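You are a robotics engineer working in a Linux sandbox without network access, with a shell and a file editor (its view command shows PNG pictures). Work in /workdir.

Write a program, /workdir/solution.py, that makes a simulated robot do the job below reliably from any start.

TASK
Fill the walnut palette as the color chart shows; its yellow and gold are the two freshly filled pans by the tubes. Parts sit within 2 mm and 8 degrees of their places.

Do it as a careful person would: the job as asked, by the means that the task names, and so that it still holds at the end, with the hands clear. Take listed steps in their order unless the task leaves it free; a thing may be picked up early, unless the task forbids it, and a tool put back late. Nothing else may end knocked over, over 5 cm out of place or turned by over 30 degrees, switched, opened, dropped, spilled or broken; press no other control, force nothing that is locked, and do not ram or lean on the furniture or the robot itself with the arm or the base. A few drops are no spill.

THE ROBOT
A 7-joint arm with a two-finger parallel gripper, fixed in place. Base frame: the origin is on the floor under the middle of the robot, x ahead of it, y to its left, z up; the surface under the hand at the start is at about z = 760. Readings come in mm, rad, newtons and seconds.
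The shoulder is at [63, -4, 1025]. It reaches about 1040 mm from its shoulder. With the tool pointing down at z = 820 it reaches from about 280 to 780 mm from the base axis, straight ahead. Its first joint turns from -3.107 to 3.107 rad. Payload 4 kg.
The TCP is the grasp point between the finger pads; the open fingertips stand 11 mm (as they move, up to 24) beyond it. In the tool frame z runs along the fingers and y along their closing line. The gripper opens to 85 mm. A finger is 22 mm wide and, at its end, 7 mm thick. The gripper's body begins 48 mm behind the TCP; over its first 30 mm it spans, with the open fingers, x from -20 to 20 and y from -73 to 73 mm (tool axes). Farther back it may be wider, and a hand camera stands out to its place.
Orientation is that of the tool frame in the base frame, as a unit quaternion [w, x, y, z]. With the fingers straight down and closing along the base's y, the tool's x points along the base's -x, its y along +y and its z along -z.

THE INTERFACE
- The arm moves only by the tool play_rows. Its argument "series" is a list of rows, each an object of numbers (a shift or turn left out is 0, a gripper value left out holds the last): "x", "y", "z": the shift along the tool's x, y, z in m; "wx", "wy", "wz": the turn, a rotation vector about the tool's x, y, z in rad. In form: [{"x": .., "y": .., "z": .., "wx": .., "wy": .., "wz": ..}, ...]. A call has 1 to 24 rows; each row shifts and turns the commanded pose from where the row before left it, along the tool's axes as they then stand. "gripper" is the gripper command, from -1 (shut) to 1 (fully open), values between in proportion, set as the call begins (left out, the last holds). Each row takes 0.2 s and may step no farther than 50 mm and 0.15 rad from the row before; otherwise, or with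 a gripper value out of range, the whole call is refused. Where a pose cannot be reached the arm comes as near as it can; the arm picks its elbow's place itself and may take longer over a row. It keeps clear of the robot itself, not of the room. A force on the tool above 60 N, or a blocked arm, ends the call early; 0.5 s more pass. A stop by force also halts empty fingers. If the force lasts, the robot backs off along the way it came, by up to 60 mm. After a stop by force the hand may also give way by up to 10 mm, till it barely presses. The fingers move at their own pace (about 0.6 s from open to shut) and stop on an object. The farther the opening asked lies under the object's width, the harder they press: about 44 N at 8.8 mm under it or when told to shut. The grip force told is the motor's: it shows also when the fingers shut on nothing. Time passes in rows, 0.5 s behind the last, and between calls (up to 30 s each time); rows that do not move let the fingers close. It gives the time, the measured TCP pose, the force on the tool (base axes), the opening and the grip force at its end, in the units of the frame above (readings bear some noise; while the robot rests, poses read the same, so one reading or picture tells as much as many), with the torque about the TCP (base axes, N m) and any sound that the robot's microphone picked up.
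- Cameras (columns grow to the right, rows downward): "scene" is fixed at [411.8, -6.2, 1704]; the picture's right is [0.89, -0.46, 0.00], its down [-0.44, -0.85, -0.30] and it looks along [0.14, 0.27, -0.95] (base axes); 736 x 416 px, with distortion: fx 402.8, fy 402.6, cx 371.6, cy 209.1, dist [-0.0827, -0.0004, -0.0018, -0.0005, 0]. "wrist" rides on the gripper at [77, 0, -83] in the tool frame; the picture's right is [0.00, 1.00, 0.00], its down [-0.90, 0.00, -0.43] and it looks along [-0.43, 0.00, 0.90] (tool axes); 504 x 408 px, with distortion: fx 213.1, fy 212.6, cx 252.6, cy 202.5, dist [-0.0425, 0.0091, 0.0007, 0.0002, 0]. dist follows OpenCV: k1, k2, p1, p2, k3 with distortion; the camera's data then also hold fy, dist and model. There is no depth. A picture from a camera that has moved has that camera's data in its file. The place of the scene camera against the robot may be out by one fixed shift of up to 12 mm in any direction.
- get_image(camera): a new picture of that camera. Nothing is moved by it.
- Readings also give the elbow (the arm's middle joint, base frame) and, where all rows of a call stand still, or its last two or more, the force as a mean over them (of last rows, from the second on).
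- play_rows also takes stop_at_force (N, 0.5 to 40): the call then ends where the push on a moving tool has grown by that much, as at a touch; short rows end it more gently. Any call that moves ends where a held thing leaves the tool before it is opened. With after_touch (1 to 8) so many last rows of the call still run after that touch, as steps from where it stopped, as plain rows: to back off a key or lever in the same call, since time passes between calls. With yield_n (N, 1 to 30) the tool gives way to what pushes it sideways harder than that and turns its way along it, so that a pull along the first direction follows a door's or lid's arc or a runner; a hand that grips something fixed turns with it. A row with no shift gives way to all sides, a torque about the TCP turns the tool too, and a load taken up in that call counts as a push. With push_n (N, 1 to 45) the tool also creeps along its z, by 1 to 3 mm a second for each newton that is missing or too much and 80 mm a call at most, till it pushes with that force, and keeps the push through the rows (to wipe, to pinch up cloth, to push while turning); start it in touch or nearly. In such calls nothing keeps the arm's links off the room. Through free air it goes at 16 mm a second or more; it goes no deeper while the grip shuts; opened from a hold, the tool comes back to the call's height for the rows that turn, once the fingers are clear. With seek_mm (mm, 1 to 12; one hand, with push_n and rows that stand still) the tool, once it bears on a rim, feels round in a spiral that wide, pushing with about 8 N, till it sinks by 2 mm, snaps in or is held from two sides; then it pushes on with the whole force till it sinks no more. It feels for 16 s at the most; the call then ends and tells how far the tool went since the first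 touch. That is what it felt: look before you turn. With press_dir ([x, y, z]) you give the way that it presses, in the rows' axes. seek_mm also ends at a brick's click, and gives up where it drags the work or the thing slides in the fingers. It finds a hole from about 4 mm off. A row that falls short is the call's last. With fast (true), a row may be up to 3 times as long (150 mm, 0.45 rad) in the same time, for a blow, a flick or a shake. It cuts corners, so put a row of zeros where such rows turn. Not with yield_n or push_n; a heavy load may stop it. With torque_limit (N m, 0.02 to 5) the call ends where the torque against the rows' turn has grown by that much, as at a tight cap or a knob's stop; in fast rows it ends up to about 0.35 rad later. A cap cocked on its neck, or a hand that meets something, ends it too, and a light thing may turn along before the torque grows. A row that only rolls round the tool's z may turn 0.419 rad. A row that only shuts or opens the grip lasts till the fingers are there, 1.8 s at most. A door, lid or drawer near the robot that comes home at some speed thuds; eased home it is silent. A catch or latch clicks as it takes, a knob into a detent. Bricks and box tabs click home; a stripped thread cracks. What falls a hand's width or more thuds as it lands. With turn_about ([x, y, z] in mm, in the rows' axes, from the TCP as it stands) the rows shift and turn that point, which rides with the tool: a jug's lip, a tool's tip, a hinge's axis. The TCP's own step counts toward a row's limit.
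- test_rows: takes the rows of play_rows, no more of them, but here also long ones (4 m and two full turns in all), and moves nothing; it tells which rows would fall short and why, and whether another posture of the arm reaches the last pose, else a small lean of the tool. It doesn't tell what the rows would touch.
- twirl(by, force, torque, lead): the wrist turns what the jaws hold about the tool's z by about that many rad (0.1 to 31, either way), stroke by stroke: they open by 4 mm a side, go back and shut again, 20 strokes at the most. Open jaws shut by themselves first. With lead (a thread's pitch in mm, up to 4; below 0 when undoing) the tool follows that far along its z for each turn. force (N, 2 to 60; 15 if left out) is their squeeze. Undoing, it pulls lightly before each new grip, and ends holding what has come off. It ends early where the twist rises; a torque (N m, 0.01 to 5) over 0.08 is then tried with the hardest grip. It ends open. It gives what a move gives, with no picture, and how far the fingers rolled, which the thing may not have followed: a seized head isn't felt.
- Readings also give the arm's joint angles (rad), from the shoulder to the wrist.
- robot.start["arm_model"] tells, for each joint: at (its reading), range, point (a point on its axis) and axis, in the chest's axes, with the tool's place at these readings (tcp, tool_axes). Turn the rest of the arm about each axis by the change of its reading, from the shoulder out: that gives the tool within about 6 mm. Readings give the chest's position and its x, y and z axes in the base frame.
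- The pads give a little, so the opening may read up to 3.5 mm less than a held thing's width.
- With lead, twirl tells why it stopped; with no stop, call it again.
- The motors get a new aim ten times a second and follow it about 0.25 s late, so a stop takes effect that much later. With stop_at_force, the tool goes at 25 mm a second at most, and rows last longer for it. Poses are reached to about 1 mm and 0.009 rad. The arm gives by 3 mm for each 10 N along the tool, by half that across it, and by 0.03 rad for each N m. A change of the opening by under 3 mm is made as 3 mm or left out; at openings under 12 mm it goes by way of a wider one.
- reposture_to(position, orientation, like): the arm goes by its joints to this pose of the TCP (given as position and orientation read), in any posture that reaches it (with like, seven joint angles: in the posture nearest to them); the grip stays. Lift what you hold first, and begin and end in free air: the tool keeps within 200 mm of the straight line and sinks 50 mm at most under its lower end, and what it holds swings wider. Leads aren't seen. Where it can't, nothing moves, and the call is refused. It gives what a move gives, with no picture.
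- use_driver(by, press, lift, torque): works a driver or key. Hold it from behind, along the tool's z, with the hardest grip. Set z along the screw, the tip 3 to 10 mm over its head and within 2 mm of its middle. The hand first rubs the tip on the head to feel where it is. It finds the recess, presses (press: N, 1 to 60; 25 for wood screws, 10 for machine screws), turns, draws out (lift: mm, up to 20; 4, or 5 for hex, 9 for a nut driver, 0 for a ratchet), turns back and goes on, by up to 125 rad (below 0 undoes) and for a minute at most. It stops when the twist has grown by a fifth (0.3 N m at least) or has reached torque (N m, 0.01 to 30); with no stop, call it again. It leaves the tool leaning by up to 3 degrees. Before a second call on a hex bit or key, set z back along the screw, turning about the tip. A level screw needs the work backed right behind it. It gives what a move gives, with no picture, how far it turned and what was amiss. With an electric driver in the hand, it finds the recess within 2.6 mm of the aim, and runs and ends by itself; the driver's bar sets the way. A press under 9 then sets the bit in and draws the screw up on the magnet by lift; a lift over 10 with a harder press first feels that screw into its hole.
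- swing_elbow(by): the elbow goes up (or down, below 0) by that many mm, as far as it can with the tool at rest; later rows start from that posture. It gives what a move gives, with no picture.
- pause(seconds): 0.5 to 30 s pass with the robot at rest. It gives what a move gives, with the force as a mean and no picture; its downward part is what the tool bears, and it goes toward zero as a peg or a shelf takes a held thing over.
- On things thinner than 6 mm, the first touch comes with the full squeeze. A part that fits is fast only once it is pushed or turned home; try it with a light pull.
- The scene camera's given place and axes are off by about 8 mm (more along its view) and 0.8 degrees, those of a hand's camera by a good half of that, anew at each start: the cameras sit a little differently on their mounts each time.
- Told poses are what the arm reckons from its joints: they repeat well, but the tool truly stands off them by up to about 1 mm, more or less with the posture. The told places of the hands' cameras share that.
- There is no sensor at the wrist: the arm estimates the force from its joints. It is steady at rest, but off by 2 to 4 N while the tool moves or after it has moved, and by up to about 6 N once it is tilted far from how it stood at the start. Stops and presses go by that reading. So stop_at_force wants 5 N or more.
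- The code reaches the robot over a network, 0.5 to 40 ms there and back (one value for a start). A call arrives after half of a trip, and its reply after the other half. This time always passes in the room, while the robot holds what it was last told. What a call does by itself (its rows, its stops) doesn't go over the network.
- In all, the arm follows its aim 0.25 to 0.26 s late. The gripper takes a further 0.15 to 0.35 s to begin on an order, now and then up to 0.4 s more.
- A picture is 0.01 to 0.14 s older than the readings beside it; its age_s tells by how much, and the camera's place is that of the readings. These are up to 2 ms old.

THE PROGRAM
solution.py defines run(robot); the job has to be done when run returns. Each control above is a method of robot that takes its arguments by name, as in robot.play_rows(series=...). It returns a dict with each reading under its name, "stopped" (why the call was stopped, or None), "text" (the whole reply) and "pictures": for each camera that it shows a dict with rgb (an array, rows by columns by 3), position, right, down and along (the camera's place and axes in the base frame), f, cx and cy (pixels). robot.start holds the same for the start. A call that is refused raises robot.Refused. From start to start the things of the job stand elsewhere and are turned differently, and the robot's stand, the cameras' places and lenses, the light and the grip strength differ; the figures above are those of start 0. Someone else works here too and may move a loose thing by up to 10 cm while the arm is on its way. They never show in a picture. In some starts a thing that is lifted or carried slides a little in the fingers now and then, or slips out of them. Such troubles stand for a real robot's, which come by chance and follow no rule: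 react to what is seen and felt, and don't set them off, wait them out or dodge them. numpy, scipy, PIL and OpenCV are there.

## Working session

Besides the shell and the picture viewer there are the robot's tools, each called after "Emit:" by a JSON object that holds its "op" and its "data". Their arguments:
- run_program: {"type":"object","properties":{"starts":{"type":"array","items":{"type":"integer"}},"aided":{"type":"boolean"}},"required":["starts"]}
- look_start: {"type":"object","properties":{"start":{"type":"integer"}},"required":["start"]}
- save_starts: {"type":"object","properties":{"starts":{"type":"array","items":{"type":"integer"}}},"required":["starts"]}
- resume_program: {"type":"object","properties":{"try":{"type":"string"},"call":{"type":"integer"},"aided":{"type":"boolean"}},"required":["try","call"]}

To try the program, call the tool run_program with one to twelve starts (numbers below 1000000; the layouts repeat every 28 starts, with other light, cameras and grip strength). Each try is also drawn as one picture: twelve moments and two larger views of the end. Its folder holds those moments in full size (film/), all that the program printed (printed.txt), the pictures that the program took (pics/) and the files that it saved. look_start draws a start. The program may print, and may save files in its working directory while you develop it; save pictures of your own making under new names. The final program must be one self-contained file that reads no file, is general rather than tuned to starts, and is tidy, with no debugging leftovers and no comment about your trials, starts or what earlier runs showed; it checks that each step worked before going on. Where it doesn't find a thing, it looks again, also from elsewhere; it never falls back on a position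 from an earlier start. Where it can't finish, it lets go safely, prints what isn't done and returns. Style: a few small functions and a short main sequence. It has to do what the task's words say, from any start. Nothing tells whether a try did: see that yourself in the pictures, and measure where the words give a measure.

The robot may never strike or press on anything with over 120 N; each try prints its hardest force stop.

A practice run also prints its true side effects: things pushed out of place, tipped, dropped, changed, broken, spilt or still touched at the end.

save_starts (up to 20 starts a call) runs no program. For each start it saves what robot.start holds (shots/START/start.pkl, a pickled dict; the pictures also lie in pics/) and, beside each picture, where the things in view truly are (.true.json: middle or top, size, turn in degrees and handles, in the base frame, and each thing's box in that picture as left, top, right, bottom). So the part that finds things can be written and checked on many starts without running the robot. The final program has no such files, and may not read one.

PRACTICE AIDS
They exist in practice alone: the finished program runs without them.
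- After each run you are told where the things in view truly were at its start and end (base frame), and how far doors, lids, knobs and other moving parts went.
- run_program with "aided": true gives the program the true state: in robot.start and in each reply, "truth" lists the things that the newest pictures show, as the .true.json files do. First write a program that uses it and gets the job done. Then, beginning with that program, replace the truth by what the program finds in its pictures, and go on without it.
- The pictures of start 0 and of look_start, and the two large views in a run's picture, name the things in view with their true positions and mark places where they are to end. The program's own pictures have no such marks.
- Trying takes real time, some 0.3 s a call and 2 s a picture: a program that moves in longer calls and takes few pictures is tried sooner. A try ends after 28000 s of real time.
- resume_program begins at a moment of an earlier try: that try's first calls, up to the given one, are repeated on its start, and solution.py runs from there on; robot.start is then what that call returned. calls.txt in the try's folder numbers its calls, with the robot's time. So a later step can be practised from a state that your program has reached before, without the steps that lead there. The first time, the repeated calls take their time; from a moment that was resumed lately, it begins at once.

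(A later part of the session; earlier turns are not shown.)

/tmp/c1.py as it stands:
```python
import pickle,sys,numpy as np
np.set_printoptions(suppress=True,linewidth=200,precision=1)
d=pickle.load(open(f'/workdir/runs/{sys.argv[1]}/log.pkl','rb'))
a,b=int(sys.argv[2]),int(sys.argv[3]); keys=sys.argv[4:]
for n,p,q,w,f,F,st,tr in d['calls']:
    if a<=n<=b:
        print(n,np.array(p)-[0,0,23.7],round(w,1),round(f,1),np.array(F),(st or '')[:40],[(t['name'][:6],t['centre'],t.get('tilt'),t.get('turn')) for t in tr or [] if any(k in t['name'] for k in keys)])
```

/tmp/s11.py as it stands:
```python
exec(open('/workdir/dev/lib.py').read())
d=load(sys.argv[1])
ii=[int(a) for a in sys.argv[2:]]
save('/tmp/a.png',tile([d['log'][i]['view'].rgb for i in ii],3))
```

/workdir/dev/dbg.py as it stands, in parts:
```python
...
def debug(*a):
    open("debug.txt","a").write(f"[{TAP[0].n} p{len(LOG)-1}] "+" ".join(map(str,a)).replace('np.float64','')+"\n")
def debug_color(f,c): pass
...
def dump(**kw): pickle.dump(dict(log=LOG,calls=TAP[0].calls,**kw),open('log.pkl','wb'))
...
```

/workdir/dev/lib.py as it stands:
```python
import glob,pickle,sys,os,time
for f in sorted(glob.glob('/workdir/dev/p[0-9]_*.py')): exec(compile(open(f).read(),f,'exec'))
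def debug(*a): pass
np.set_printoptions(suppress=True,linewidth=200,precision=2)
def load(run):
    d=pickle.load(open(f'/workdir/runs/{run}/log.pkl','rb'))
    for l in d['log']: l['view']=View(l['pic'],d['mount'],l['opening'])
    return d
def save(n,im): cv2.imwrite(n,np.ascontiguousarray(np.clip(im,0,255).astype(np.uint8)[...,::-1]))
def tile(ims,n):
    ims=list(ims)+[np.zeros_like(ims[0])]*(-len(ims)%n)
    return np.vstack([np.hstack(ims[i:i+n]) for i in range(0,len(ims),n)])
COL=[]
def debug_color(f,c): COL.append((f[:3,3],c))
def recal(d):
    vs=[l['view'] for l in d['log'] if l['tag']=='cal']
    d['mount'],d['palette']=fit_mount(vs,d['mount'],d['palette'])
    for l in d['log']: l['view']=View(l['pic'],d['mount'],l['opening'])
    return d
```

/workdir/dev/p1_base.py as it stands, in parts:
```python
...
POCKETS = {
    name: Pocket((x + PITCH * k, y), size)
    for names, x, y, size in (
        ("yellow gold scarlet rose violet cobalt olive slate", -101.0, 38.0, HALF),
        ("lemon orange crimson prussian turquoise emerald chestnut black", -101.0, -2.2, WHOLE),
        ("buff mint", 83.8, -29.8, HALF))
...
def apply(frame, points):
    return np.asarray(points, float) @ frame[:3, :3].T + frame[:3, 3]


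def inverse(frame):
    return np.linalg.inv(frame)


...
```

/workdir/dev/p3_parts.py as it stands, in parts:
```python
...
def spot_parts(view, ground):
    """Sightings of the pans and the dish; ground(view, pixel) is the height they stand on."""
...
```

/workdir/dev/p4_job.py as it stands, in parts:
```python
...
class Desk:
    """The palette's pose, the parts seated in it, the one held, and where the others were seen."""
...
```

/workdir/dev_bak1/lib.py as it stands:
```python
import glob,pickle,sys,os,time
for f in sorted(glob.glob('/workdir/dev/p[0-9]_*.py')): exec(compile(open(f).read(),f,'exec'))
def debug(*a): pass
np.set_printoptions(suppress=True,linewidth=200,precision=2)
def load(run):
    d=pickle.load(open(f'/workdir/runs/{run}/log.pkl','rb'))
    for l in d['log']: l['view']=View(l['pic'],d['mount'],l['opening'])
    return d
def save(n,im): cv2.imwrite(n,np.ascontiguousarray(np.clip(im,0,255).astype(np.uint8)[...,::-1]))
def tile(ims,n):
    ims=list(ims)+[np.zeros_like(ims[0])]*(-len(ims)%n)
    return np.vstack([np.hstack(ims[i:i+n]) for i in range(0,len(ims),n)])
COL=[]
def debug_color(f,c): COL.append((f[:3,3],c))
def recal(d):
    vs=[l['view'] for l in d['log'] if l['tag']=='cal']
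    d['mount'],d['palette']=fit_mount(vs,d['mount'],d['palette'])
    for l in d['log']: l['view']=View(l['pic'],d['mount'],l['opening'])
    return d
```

```bash
cd /workdir; python3 /tmp/s11.py 017_start37 101 102 104 105 106 107 108 110 111; cp /tmp/a.png /tmp/b.png; python3 /tmp/s11.py 017_start31 58 59 61 76 88 89
```

```text
(no output)
```

View /tmp/b.png

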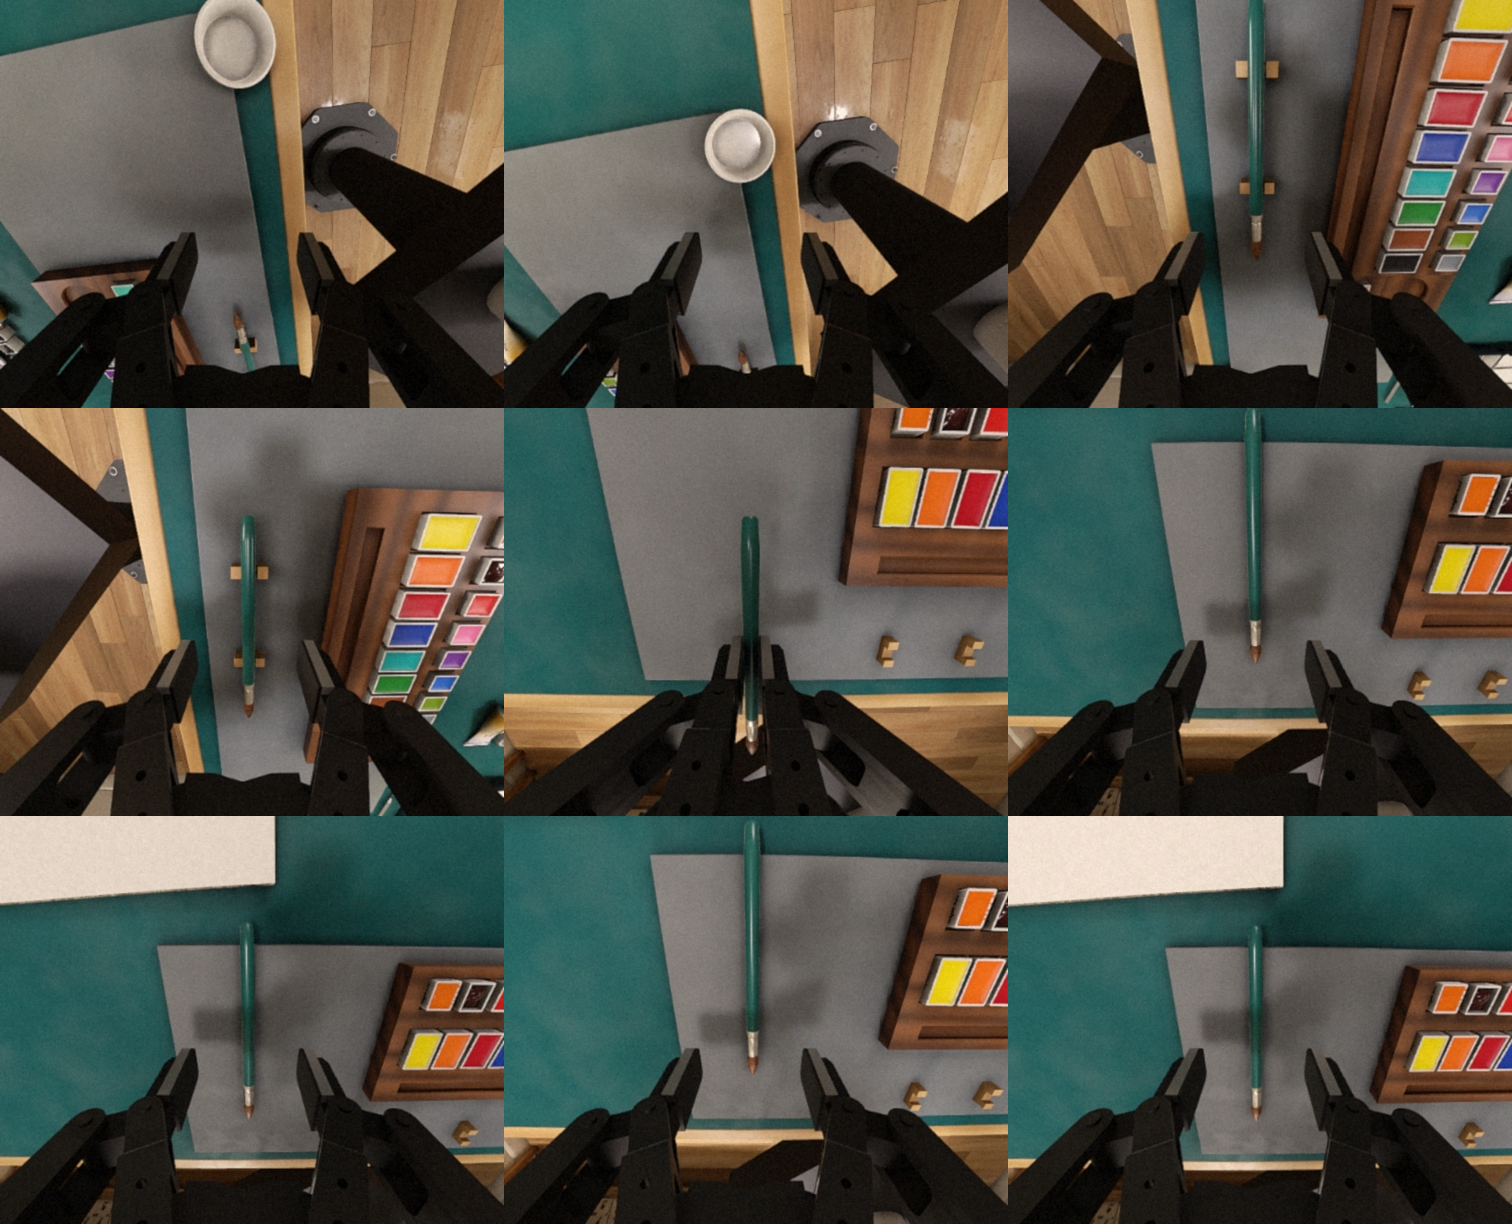

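View /tmp/a.png

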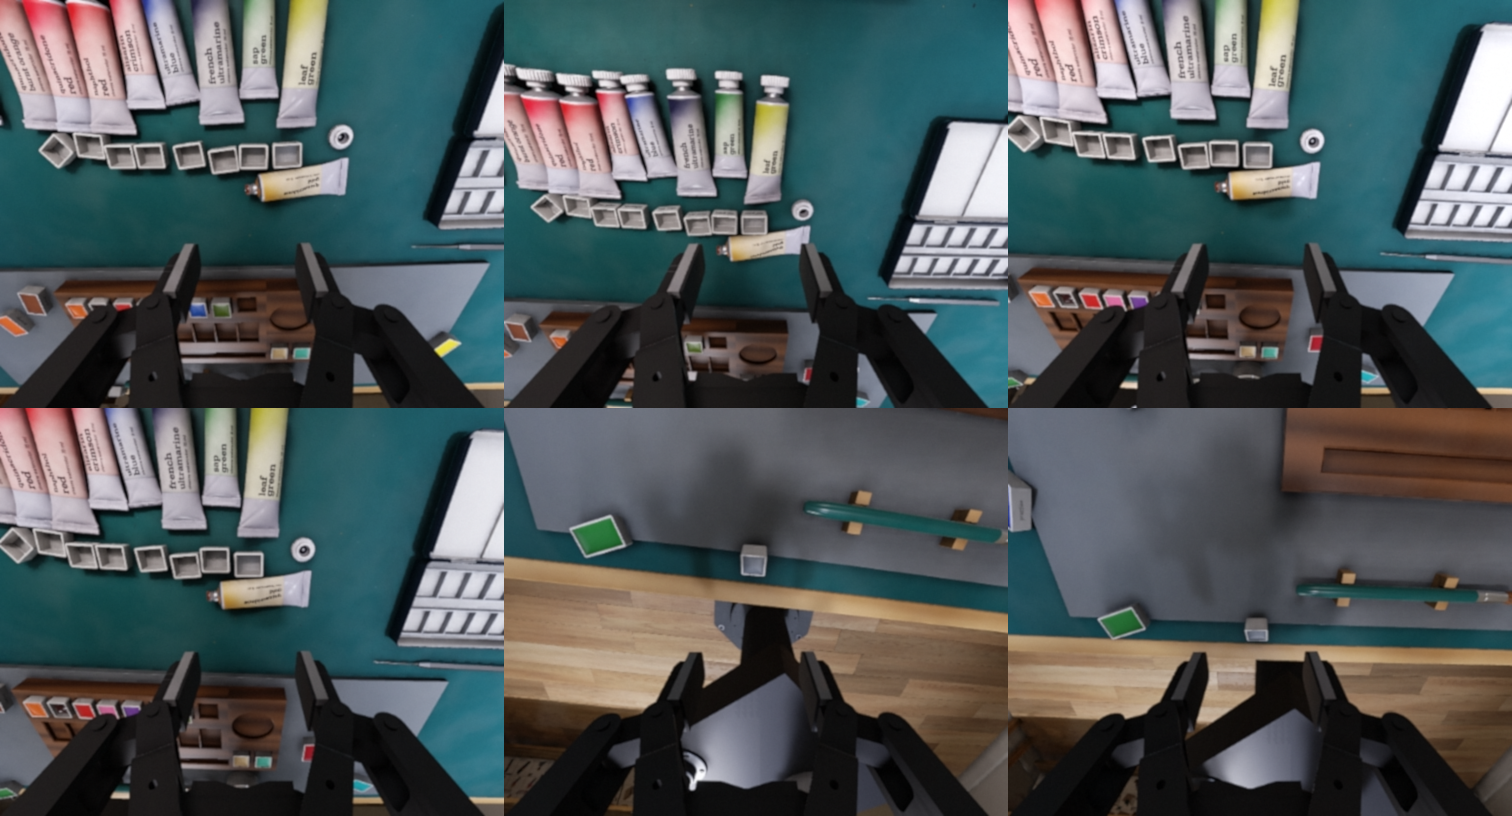

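```bash
cd /workdir; grep -h "measure brush" runs/01[47]*/debug.txt | cut -c1-90 | head -40 | awk '{printf "%s | ", $0; if (NR%2==0) print ""}'; grep -n -E "brush|held" runs/017_start36/debug.txt | tail -22 | head -16 | cut -c1-120; grep -n -B6 -A8 "TROUBLE mint" runs/017_start28/debug.txt | cut -c1-140; grep -n -B6 -A8 "TROUBLE violet" runs/022_start91/debug.txt | cut -c1-140
cat > /tmp/d1.py <<'EOF'
exec(open('/workdir/dev/lib.py').read())
from multiprocessing import Pool
def job(run):
    d=load(run); desk=Desk(None,d['palette']); out=[]
    i0=next(i for i,l in enumerate(d['log']) if i>=6 and l['opening']>80 and d['log'][i-1]['n']<l['n']-4)
    tr={}
    for i in range(i0,i0+9):
        l=d['log'][i]
        for t in l['truth'] or []: tr[t['name']]=t
        out+=[(i,s.name if isinstance(s.name,str) else 'F'+s.name.posture+str(s.name.pan[0]),s.frame,s.doubt) for s in spot_parts(l['view'],desk.ground)]
    return run,d['palette'],tr,out,i0
if __name__=='__main__':
    runs=[r.split('/')[-2] for r in sorted(glob.glob('/workdir/runs/01[47]*/log.pkl'))]
    with Pool(8) as p: R=p.map(job,runs)
    pickle.dump(R,open('/tmp/d1.pkl','wb'))
EOF
nproc; time python3 /tmp/d1.py
```

```text
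< truncated: earlier output is in /tmp/bash_jobs.1000/f04273108880/stdout >
 64 | 
[462 p98] measure brush [423.2 176.3 782. ] 0.3 0.984375 64 | [482 p102] measure brush [480.2 219.8 787.9] 0.3 0.953125 64 | 
[526 p112] measure brush [323.3 -75.  782.9] 0.7 0.859375 64 | [546 p116] measure brush [394.5 -84.9 788.1] 0.0 0.828125 64 | 
[469 p102] measure brush [423.4 245.6 782.9] 0.1 1.0 64 | [470 p102] measure brush [422.9 105.2 782.7] 0.1 1.0 64 | 
[490 p106] measure brush [480.2 148.3 788.4] 0.2 0.828125 64 | [545 p127] measure brush [686.  104.7 774.8] 3.0 0.5 64 | 
[555 p130] measure brush [549.4 241.3 784.5] 3.1 0.65 60 | [565 p133] measure brush [737.3 180.8 776.7] 1.7 0.625 64 | 
[575 p136] measure brush [ 747.7 -267.3  785. ] 3.3 0.55 60 | [585 p139] measure brush [576.3 243.1 797.6] 37.6 0.4375 64 | 
[595 p142] measure brush [480.3 148.4 787.6] 1.6 0.890625 64 | [455 p100] measure brush [458.8 210.6 782.2] 0.1 0.921875 64 | 
[475 p104] measure brush [515.9 254.6 787.5] 0.4 0.78125 64 | [530 p125] measure brush [591.6 349.8 778.4] 4.7 0.4 60 | 
[540 p128] measure brush [742.3 191.7 794.5] 21.4 0.6333333333333333 60 | [550 p131] measure brush [169.  467.8 787.9] 8.2 0.53125 64 | 
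[560 p134] measure brush [ 767.6 -152.8  760.2] 6.3 0.5625 64 | [570 p137] measure brush [516.2 254.5 784.3] 4.2 0.578125 64 | 
[580 p140] measure brush [546.6  66.  819.3] 24.5 0.5172413793103449 58 | [590 p143] measure brush [299.2 464.9 768.2] 5.6 0.53125 64 | 
[558 p141] measure brush [352.1 176.6 781.9] 0.2 0.953125 64 | [492 p108] measure brush [318.  281.4 779.9] 0.5 0.9833333333333333 60 | 
140:[335 p73] held [-2.1  0.1 -6.6] 30.1
149:[355 p77] held [-1.4  0.1 -6.3] 30.1
158:[375 p81] held [-2.7 -0.3 -5.4] 30.1
167:[396 p85] held [ 1.6 -0.6 -5.9] 30.1
176:[416 p89] held [ 2.1  0.1 -6.2] 30.1
185:[437 p93] held [ 1.2 -0.5 -6.1] 30.1
191:[452 p96] sight brush ('brush', np.float32(0.9), array([0., 0.]))
192:[454 p97] measure brush [421.8 247.9 782.4] 0.4 1.0 64
193:[454 p97] grip brush 0.0 [-12.   0.  -7.] True 3 0
194:[460 p97] held [12.7  1.7 -1.2] 0.0
195:[460 p97] TROUBLE brush the fingers did not close on it
197:[468 p99] sight brush ('brush', 0.0, array([0., 0.]))
198:[470 p100] measure brush [422.4 248.4 782.4] 0.2 0.97 64
199:[470 p100] grip brush 0.0 [-12.  -0.  -7.] True 3 0
200:[475 p100] held [11.8  0.  -6.5] 8.8
202:[478 p101] drift brush -0.1 1.0 8 true []
38-[101 p27] follow [519.8 307.9] -44.99 0.84
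39-[101 p27] seated cobalt [-0.5  0.6  0.8] 1.0 24
40-[104 p28] sight mint ('mint', (1.6), array([ 1., -0.]))
41-[106 p29] measure mint [687.8 185.7 777.2] 1.4 1.0 48
42-[106 p29] grip mint 3.1 [ 0.  0. -6.] True 2 0
43-[111 p29] held [-0.2 -0.5 -6.4] 9.6
44:[111 p29] TROUBLE mint the fingers did not close on it
45-[117 p30] follow [519.5 308.3] -44.93 0.9
46-[119 p31] sight mint ('mint', (1.5), array([-47.,  18.]))
47-[121 p32] sight mint ('mint', (1.0), array([ 0., -0.]))
48-[123 p33] measure mint [641.4 203.4 776.9] 4.7 1.0 48
49-[123 p33] grip mint 3.1 [-0. -0. -6.] True 2 0
50-[128 p33] held [ 0.3  0.1 -5. ] 19.1
51-[132 p34] follow [519.8 307.9] -44.98 0.75
52-[132 p34] drift mint -0.28 1.0 6 true []
35-[95 p26] follow [ 435.6 -199.4] -90.13 0.86
36-[95 p26] seated rose [ 0.7 -0.3  1. ] 1.0 24
37-[97 p27] sight violet ('violet', (3.7), array([ 0., -1.]))
38-[99 p28] measure violet [ 504.  -487.8  769.1] 3.2 0.9 48
39-[99 p28] grip violet 3.1 [-0. -0. -6.] True 58 0
40-[105 p28] held [-1.1  0.  -3.6] 9.9
41:[105 p28] TROUBLE violet the fingers did not close on it
42-[111 p29] follow [ 435.5 -199. ] -90.04 0.93
43-[113 p30] sight violet (Fallen(pan=(16.0, 19.0, 10.0), posture='side'), (5.2), array([ 3., -3.]))
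44-[115 p31] measure Fallen(pan=(16.0, 19.0, 10.0), posture='side') [ 505.2 -489.3  775. ] 2.7 1.0 44
45-[115 p31] face [0.3  0.12 0.44] True
46-[115 p31] grip Fallen(pan=(16.0, 19.0, 10.0), posture='side') 0.0 [ 4.  0. -7.] True 23 0
47-[120 p31] held [-2.9  0.6 -6.8] 19.2
48-[123 p32] spare 26.393799 161.0 14.0
49-[125 p32]   MOVED violet half pan [ 449. -360.  784.] [ 449. -361.  774.] 32
2
Still running in the background as job /tmp/bash_jobs.1000/f04273108880 (pid 5571).
```

```bash
cd /workdir; kill -- -$(cat /tmp/bash_jobs.1000/f04273108880/pid); export OMP_NUM_THREADS=1 OPENBLAS_NUM_THREADS=1; sed -i 's/Pool(8)/Pool(2)/; s/^from multi/cv2.setNumThreads(0)\nfrom multi/' /tmp/d1.py; python3 /tmp/c1.py 017_start36 453 461 brush; python3 /tmp/c1.py 022_start91 98 107 violet; grep -h "measure brush" runs/017*/debug.txt | cut -c1-90 | head -12;  time timeout 500 python3 /tmp/d1.py
```

```text
453 [414.6 254.9 801.7] 57.9 0.2 [-1.3 -1.1  1.4]  []
455 [414.1 256.1 802.1] 15.7 0.1 [-1.  -1.5  1.6]  []
456 [413.2 256.9 791.2] 15.7 0.2 [-0.7 -0.5  1.7]  []
457 [414.  255.8 784.6] 15.7 0.0 [ 0.6 -0.5  1.4]  []
458 [413.2 257.1 776.1] 15.7 0.1 [ 0.  -1.4  1.5]  []
459 [413.5 257.  777.3] 15.7 0.0 [ 0.1 -1.4  1.2]  []
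460 [414.6 258.  781. ] 0.0 25.7 [-0.9 -0.6  8.5]  []
461 [414.6 257.9 781. ] 0.0 25.0 [-0.9 -0.7  8.7]  []
98 [ 501.8 -490.   802. ] 58.5 0.0 [ 1.2 -0.1 -0.4]  [('violet', [503.0, -487.0, 770.0], 40, None)]
100 [ 504.2 -488.8  802.7] 26.5 0.1 [-1.2 -0.7 -0.6]  [('violet', [503.0, -487.0, 770.0], 40, None)]
101 [ 504.  -488.   778.6] 26.5 0.1 [1.4 0.  0.4]  [('violet', [503.0, -487.0, 770.0], 40, None)]
102 [ 504.2 -488.3  774.2] 26.5 0.1 [0.3 0.5 0.4]  [('violet', [503.0, -487.0, 770.0], 40, None)]
103 [ 504.2 -488.5  766.1] 26.5 0.1 [0.1 1.  2.5]  [('violet', [503.0, -487.0, 770.0], 40, None)]
104 [ 504.2 -488.5  766.2] 26.5 0.0 [0.7 0.6 1.9]  [('violet', [503.0, -487.0, 770.0], 40, None)]
105 [ 504.9 -489.   766.7] 9.9 3.6 [1.3 0.2 2.7]  [('violet', [506.0, -490.0, 770.0], 91, None)]
106 [ 504.9 -489.   766.7] 9.9 3.2 [1.1 0.2 2.7]  [('violet', [506.0, -490.0, 770.0], 91, None)]
107 [ 504.3 -488.7  766.5] 12.7 0.0 [ 1.2 -0.9  2.6]  [('violet', [505.0, -490.0, 768.0], 87, None)]
[450 p95] measure brush [422.5 246.3 782.8] 0.0 0.98 64
[653 p138] measure brush [352.1 176.7 782.1] 0.1 0.98 64
[458 p98] measure brush [423.6 245.4 782.4] 0.1 1.0 64
[472 p100] measure brush [421.4 105.2 782.4] 0.1 0.98 64
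[619 p134] measure brush [318.  281.8 780.9] 1.5 1.0 64
[472 p98] measure brush [493.2 246.1 782.7] 0.1 1.0 64
[481 p107] measure brush [494.2 175.7 783.5] 0.5 1.0 64
[508 p106] measure brush [322.3 -24.7 782.2] 0.5 1.0 64
[566 p124] measure brush [ 322.7 -173.8  783.3] 0.1 1.0 64
[454 p97] measure brush [421.8 247.9 782.4] 0.4 1.0 64
[470 p100] measure brush [422.4 248.4 782.4] 0.2 0.97 64
[485 p102] measure brush [417.4  55.1 773.4] 7.4 0.56 64
real	0m40.642s
user	1m6.931s
sys	0m5.091s
```

```bash
cd /workdir; cat > /tmp/d2.py <<'EOF'
exec(open('/workdir/dev/lib.py').read())
def tkey(n): return 'yellow' if 'aryl' in n else 'gold' if 'quin' in n else n.split()[0]
R=pickle.load(open('/tmp/d1.pkl','rb'))
for run,pal,tr,out,i0 in R:
    T={tkey(k):np.array(t['centre']) for k,t in tr.items() if 'pan' in k or 'dish' in k}
    line=[]
    for name in list(POCKETS)+['dish']:
        S=[s for s in out if s[1]==name]
        if name not in T: 
            line.append(f'{name}?');continue
        good=[s[3] for s in S if np.linalg.norm(s[2][:2,3]-T[name][:2])<20]; bad=[s for s in S if np.linalg.norm(s[2][:2,3]-T[name][:2])>=20]
        g=min(good,default=9)
        if g>3.5 or (bad and min(b[3] for b in bad)<g+2): line.append(f"{name}: true {np.round(sorted(good),1)} false "+' '.join(f"{b[3]:.1f}@{apply(inverse(pal),b[2][:3,3])[:2].round()}" for b in sorted(bad,key=lambda b:b[3])[:3]))
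    F=[s for s in out if s[1][0]=='F']
    print(run,i0,'; '.join(line),'| empties',sum(s[1]=='empty' for s in out),'| fallen',[(s[1],round(s[3],1),apply(inverse(pal),s[2][:3,3])[:2].round().tolist()) for s in {tuple((s[2][:2,3]/10).round()):s for s in F}.values()])
EOF
python3 /tmp/d2.py | sed 's/np.float64//g; s/np.float32//g'
```

```text
014_start0 6 mint?; dish? | empties 13 | fallen [('Fend16.0', (7.8), [284.0, 159.0]), ('Fface16.0', (9.3), [273.0, 160.0]), ('Fface16.0', (6.0), [237.0, 160.0]), ('Fend16.0', (7.2), [301.0, 160.0]), ('Fface16.0', (6.4), [219.0, 159.0]), ('Fface16.0', (7.0), [254.0, 131.0]), ('Fface16.0', (7.6), [309.0, 130.0]), ('Fface16.0', (8.0), [291.0, 130.0]), ('Fface16.0', (8.7), [290.0, 160.0])]
014_start13 6 mint?; dish? | empties 15 | fallen [('Fend16.0', (8.3), [301.0, 134.0]), ('Fface16.0', (6.3), [271.0, 161.0]), ('Fface16.0', (6.9), [308.0, 132.0]), ('Fface16.0', (6.8), [290.0, 133.0]), ('Fface16.0', (5.4), [235.0, 160.0]), ('Fface16.0', (9.0), [289.0, 161.0]), ('Fface16.0', (6.4), [253.0, 161.0]), ('Fend19.0', (9.7), [294.0, 136.0]), ('Fface16.0', (6.7), [271.0, 133.0]), ('Fface16.0', (6.7), [253.0, 133.0]), ('Fface16.0', (6.5), [235.0, 132.0]), ('Fface16.0', (6.6), [218.0, 160.0])]
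014_start17 6 emerald: true [4.7] false ; buff?; mint?; dish? | empties 14 | fallen [('Fface16.0', (7.5), [308.0, 131.0]), ('Fface16.0', (9.1), [290.0, 133.0]), ('Fend16.0', (8.7), [302.0, 160.0]), ('Fface16.0', (7.0), [290.0, 161.0]), ('Fend19.0', (9.6), [278.0, 161.0]), ('Fface16.0', (6.7), [272.0, 161.0]), ('Fface16.0', (6.1), [254.0, 131.0]), ('Fface16.0', (6.1), [236.0, 132.0]), ('Fface16.0', (5.8), [218.0, 132.0]), ('Fface16.0', (7.8), [290.0, 131.0])]
014_start19 6 turquoise: true [3.7] false ; buff?; mint?; dish? | empties 15 | fallen [('Fface16.0', (7.9), [-160.0, -30.0]), ('Fface16.0', (8.0), [291.0, 161.0]), ('Fend19.0', (9.2), [295.0, 135.0]), ('Fend16.0', (7.0), [302.0, 160.0]), ('Fend16.0', (8.6), [218.0, 160.0]), ('Fend19.0', (8.8), [279.0, 161.0]), ('Fface16.0', (7.5), [273.0, 161.0]), ('Fface16.0', (7.9), [255.0, 161.0]), ('Fface16.0', (7.4), [309.0, 132.0]), ('Fface16.0', (8.7), [291.0, 131.0]), ('Fface16.0', (8.5), [273.0, 132.0])]
014_start20 6 buff?; mint?; dish? | empties 14 | fallen [('Fface16.0', (6.4), [254.0, 161.0]), ('Fface16.0', (7.6), [290.0, 161.0]), ('Fend19.0', (9.1), [277.0, 161.0]), ('Fface16.0', (7.1), [308.0, 131.0]), ('Fface16.0', (6.3), [290.0, 131.0]), ('Fface16.0', (7.4), [272.0, 132.0])]
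014_start21 6 buff?; mint?; dish? | empties 15 | fallen [('Fend16.0', (7.5), [303.0, 132.0]), ('Fface16.0', (6.9), [274.0, 161.0]), ('Fface16.0', (7.7), [255.0, 160.0]), ('Fface16.0', (7.1), [310.0, 131.0]), ('Fface16.0', (7.4), [292.0, 160.0]), ('Fend19.0', (9.4), [279.0, 161.0]), ('Fface16.0', (6.3), [237.0, 160.0]), ('Fend19.0', (9.5), [295.0, 135.0]), ('Fface16.0', (6.4), [273.0, 131.0]), ('Fface16.0', (7.3), [255.0, 131.0]), ('Fface16.0', (6.9), [237.0, 132.0]), ('Fface16.0', (6.7), [220.0, 161.0])]
014_start24 6 buff?; mint?; dish? | empties 13 | fallen [('Fface16.0', (6.7), [254.0, 159.0]), ('Fface16.0', (6.7), [218.0, 159.0]), ('Fface16.0', (6.3), [236.0, 159.0]), ('Fend16.0', (8.8), [300.0, 132.0])]
014_start25 7 violet: true [] false ; dish? | empties 13 | fallen [('Fend16.0', (8.4), [284.0, 159.0]), ('Fface16.0', (6.7), [255.0, 160.0]), ('Fface16.0', (8.2), [291.0, 130.0])]
014_start26 6 olive: true [4.2] false ; mint?; dish? | empties 14 | fallen [('Fend16.0', (8.6), [285.0, 160.0]), ('Fface16.0', (8.0), [273.0, 161.0]), ('Fface16.0', (6.9), [255.0, 160.0]), ('Fface16.0', (7.5), [309.0, 131.0]), ('Fend16.0', (8.5), [302.0, 160.0])]
014_start29 6 buff?; mint?; dish? | empties 14 | fallen [('Fface16.0', (8.2), [272.0, 161.0]), ('Fface16.0', (6.3), [254.0, 160.0]), ('Fface16.0', (6.1), [236.0, 160.0]), ('Fface16.0', (5.4), [218.0, 160.0])]
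017_start0 6 mint?; dish? | empties 13 | fallen [('Fend16.0', (8.8), [301.0, 133.0]), ('Fface16.0', (8.3), [272.0, 161.0]), ('Fface16.0', (5.8), [236.0, 161.0]), ('Fface16.0', (6.9), [254.0, 161.0]), ('Fend16.0', (8.1), [300.0, 160.0]), ('Fface16.0', (6.4), [218.0, 160.0]), ('Fface16.0', (8.0), [308.0, 132.0]), ('Fface16.0', (7.8), [290.0, 131.0])]
017_start25 7 violet: true [] false ; dish? | empties 13 | fallen [('Fend16.0', (7.8), [283.0, 160.0]), ('Fend16.0', (7.6), [267.0, 161.0]), ('Fface16.0', (7.6), [254.0, 161.0]), ('Fend16.0', (7.9), [300.0, 161.0]), ('Fface16.0', (5.6), [218.0, 160.0]), ('Fface16.0', (5.8), [236.0, 161.0]), ('Fface16.0', (8.8), [253.0, 132.0]), ('Fface16.0', (7.4), [308.0, 132.0]), ('Fface16.0', (8.2), [290.0, 131.0]), ('Fface16.0', (8.9), [272.0, 161.0])]
017_start28 6 buff?; mint?; dish? | empties 13 | fallen [('Fend16.0', (7.4), [266.0, 161.0]), ('Fface16.0', (6.7), [254.0, 161.0]), ('Fend16.0', (8.5), [301.0, 134.0]), ('Fend16.0', (8.2), [300.0, 161.0]), ('Fface16.0', (8.0), [218.0, 161.0]), ('Fface16.0', (7.1), [271.0, 161.0]), ('Fface16.0', (5.9), [236.0, 161.0]), ('Fface16.0', (7.3), [289.0, 132.0]), ('Fface16.0', (5.8), [218.0, 132.0]), ('Fface16.0', (9.0), [289.0, 162.0])]
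017_start30 6 buff?; mint?; dish? | empties 13 | fallen [('Fend16.0', (7.8), [266.0, 160.0]), ('Fface16.0', (8.2), [254.0, 161.0]), ('Fface16.0', (5.9), [236.0, 160.0]), ('Fface16.0', (5.5), [219.0, 160.0]), ('Fend16.0', (7.5), [283.0, 160.0])]
017_start31 6 violet: true [4.1] false ; slate: true [4.6] false 4.0@[ 60. 169.]; mint?; dish? | empties 14 | fallen [('Fend16.0', (7.3), [303.0, 133.0]), ('Fend16.0', (8.4), [303.0, 161.0]), ('Fend19.0', (9.3), [279.0, 162.0]), ('Fface16.0', (8.2), [291.0, 130.0]), ('Fface16.0', (7.0), [255.0, 132.0]), ('Fface16.0', (5.6), [237.0, 161.0]), ('Fface16.0', (6.8), [255.0, 161.0]), ('Fface16.0', (8.1), [291.0, 161.0]), ('Fface16.0', (6.8), [273.0, 161.0]), ('Fface16.0', (7.2), [237.0, 132.0]), ('Fface16.0', (8.1), [219.0, 132.0]), ('Fface16.0', (7.0), [309.0, 131.0]), ('Fface16.0', (8.4), [273.0, 131.0]), ('Fface16.0', (7.8), [220.0, 160.0])]
017_start32 6 mint?; dish? | empties 13 | fallen [('Fface16.0', (6.8), [254.0, 159.0]), ('Fface16.0', (5.5), [218.0, 159.0]), ('Fface16.0', (5.6), [236.0, 159.0]), ('Fface16.0', (6.7), [272.0, 159.0]), ('Fface16.0', (6.9), [290.0, 159.0]), ('Fend19.0', (9.7), [277.0, 156.0]), ('Fface16.0', (7.1), [272.0, 159.0])]
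017_start33 13 prussian: true [3.7] false ; mint?; dish? | empties 15 | fallen [('Fface16.0', (9.0), [-168.0, -124.0]), ('Fface16.0', (8.5), [-148.0, -13.0]), ('Fend16.0', (7.8), [287.0, 160.0]), ('Fface16.0', (9.5), [274.0, 161.0]), ('Fface16.0', (7.3), [256.0, 160.0]), ('Fface16.0', (5.8), [238.0, 160.0]), ('Fface16.0', (7.9), [311.0, 130.0]), ('Fface16.0', (6.2), [220.0, 160.0]), ('Fface16.0', (8.3), [292.0, 130.0])]
017_start34 6 buff?; mint?; dish? | empties 14 | fallen [('Fface16.0', (8.2), [290.0, 161.0]), ('Fface16.0', (7.0), [272.0, 161.0]), ('Fface16.0', (6.2), [254.0, 161.0]), ('Fface16.0', (8.1), [308.0, 132.0]), ('Fface16.0', (6.5), [219.0, 161.0]), ('Fface16.0', (5.5), [236.0, 161.0])]
017_start35 6 violet: true [3.9] false ; buff?; mint?; dish? | empties 14 | fallen [('Fend16.0', (8.1), [302.0, 134.0]), ('Fface16.0', (8.7), [273.0, 161.0]), ('Fface16.0', (6.2), [255.0, 161.0]), ('Fface16.0', (7.0), [309.0, 132.0]), ('Fface16.0', (6.6), [290.0, 132.0]), ('Fface16.0', (8.7), [273.0, 133.0]), ('Fface16.0', (9.0), [291.0, 161.0]), ('Fface16.0', (8.2), [309.0, 161.0]), ('Fface16.0', (7.1), [237.0, 161.0]), ('Fface16.0', (6.2), [237.0, 132.0]), ('Fface16.0', (8.1), [219.0, 133.0]), ('Fface16.0', (6.8), [219.0, 161.0])]
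017_start36 6 buff?; mint?; dish? | empties 15 | fallen [('Fend16.0', (9.2), [268.0, 160.0]), ('Fface16.0', (8.5), [291.0, 160.0]), ('Fface16.0', (7.6), [273.0, 161.0]), ('Fface16.0', (7.7), [309.0, 131.0]), ('Fface16.0', (8.1), [291.0, 132.0]), ('Fface16.0', (8.4), [309.0, 160.0]), ('Fface16.0', (7.6), [220.0, 160.0]), ('Fface16.0', (5.8), [237.0, 160.0])]
017_start37 6 gold: true [1.5 1.9] false 3.1@[ 66. 169.] 3.5@[ 17. 171.]; buff?; mint?; dish? | empties 14 | fallen [('Fend16.0', (8.6), [301.0, 133.0]), ('Fface16.0', (7.3), [272.0, 160.0]), ('Fface16.0', (6.4), [254.0, 160.0]), ('Fface16.0', (6.2), [236.0, 160.0])]
017_start38 6 buff?; mint?; dish? | empties 13 | fallen []
```

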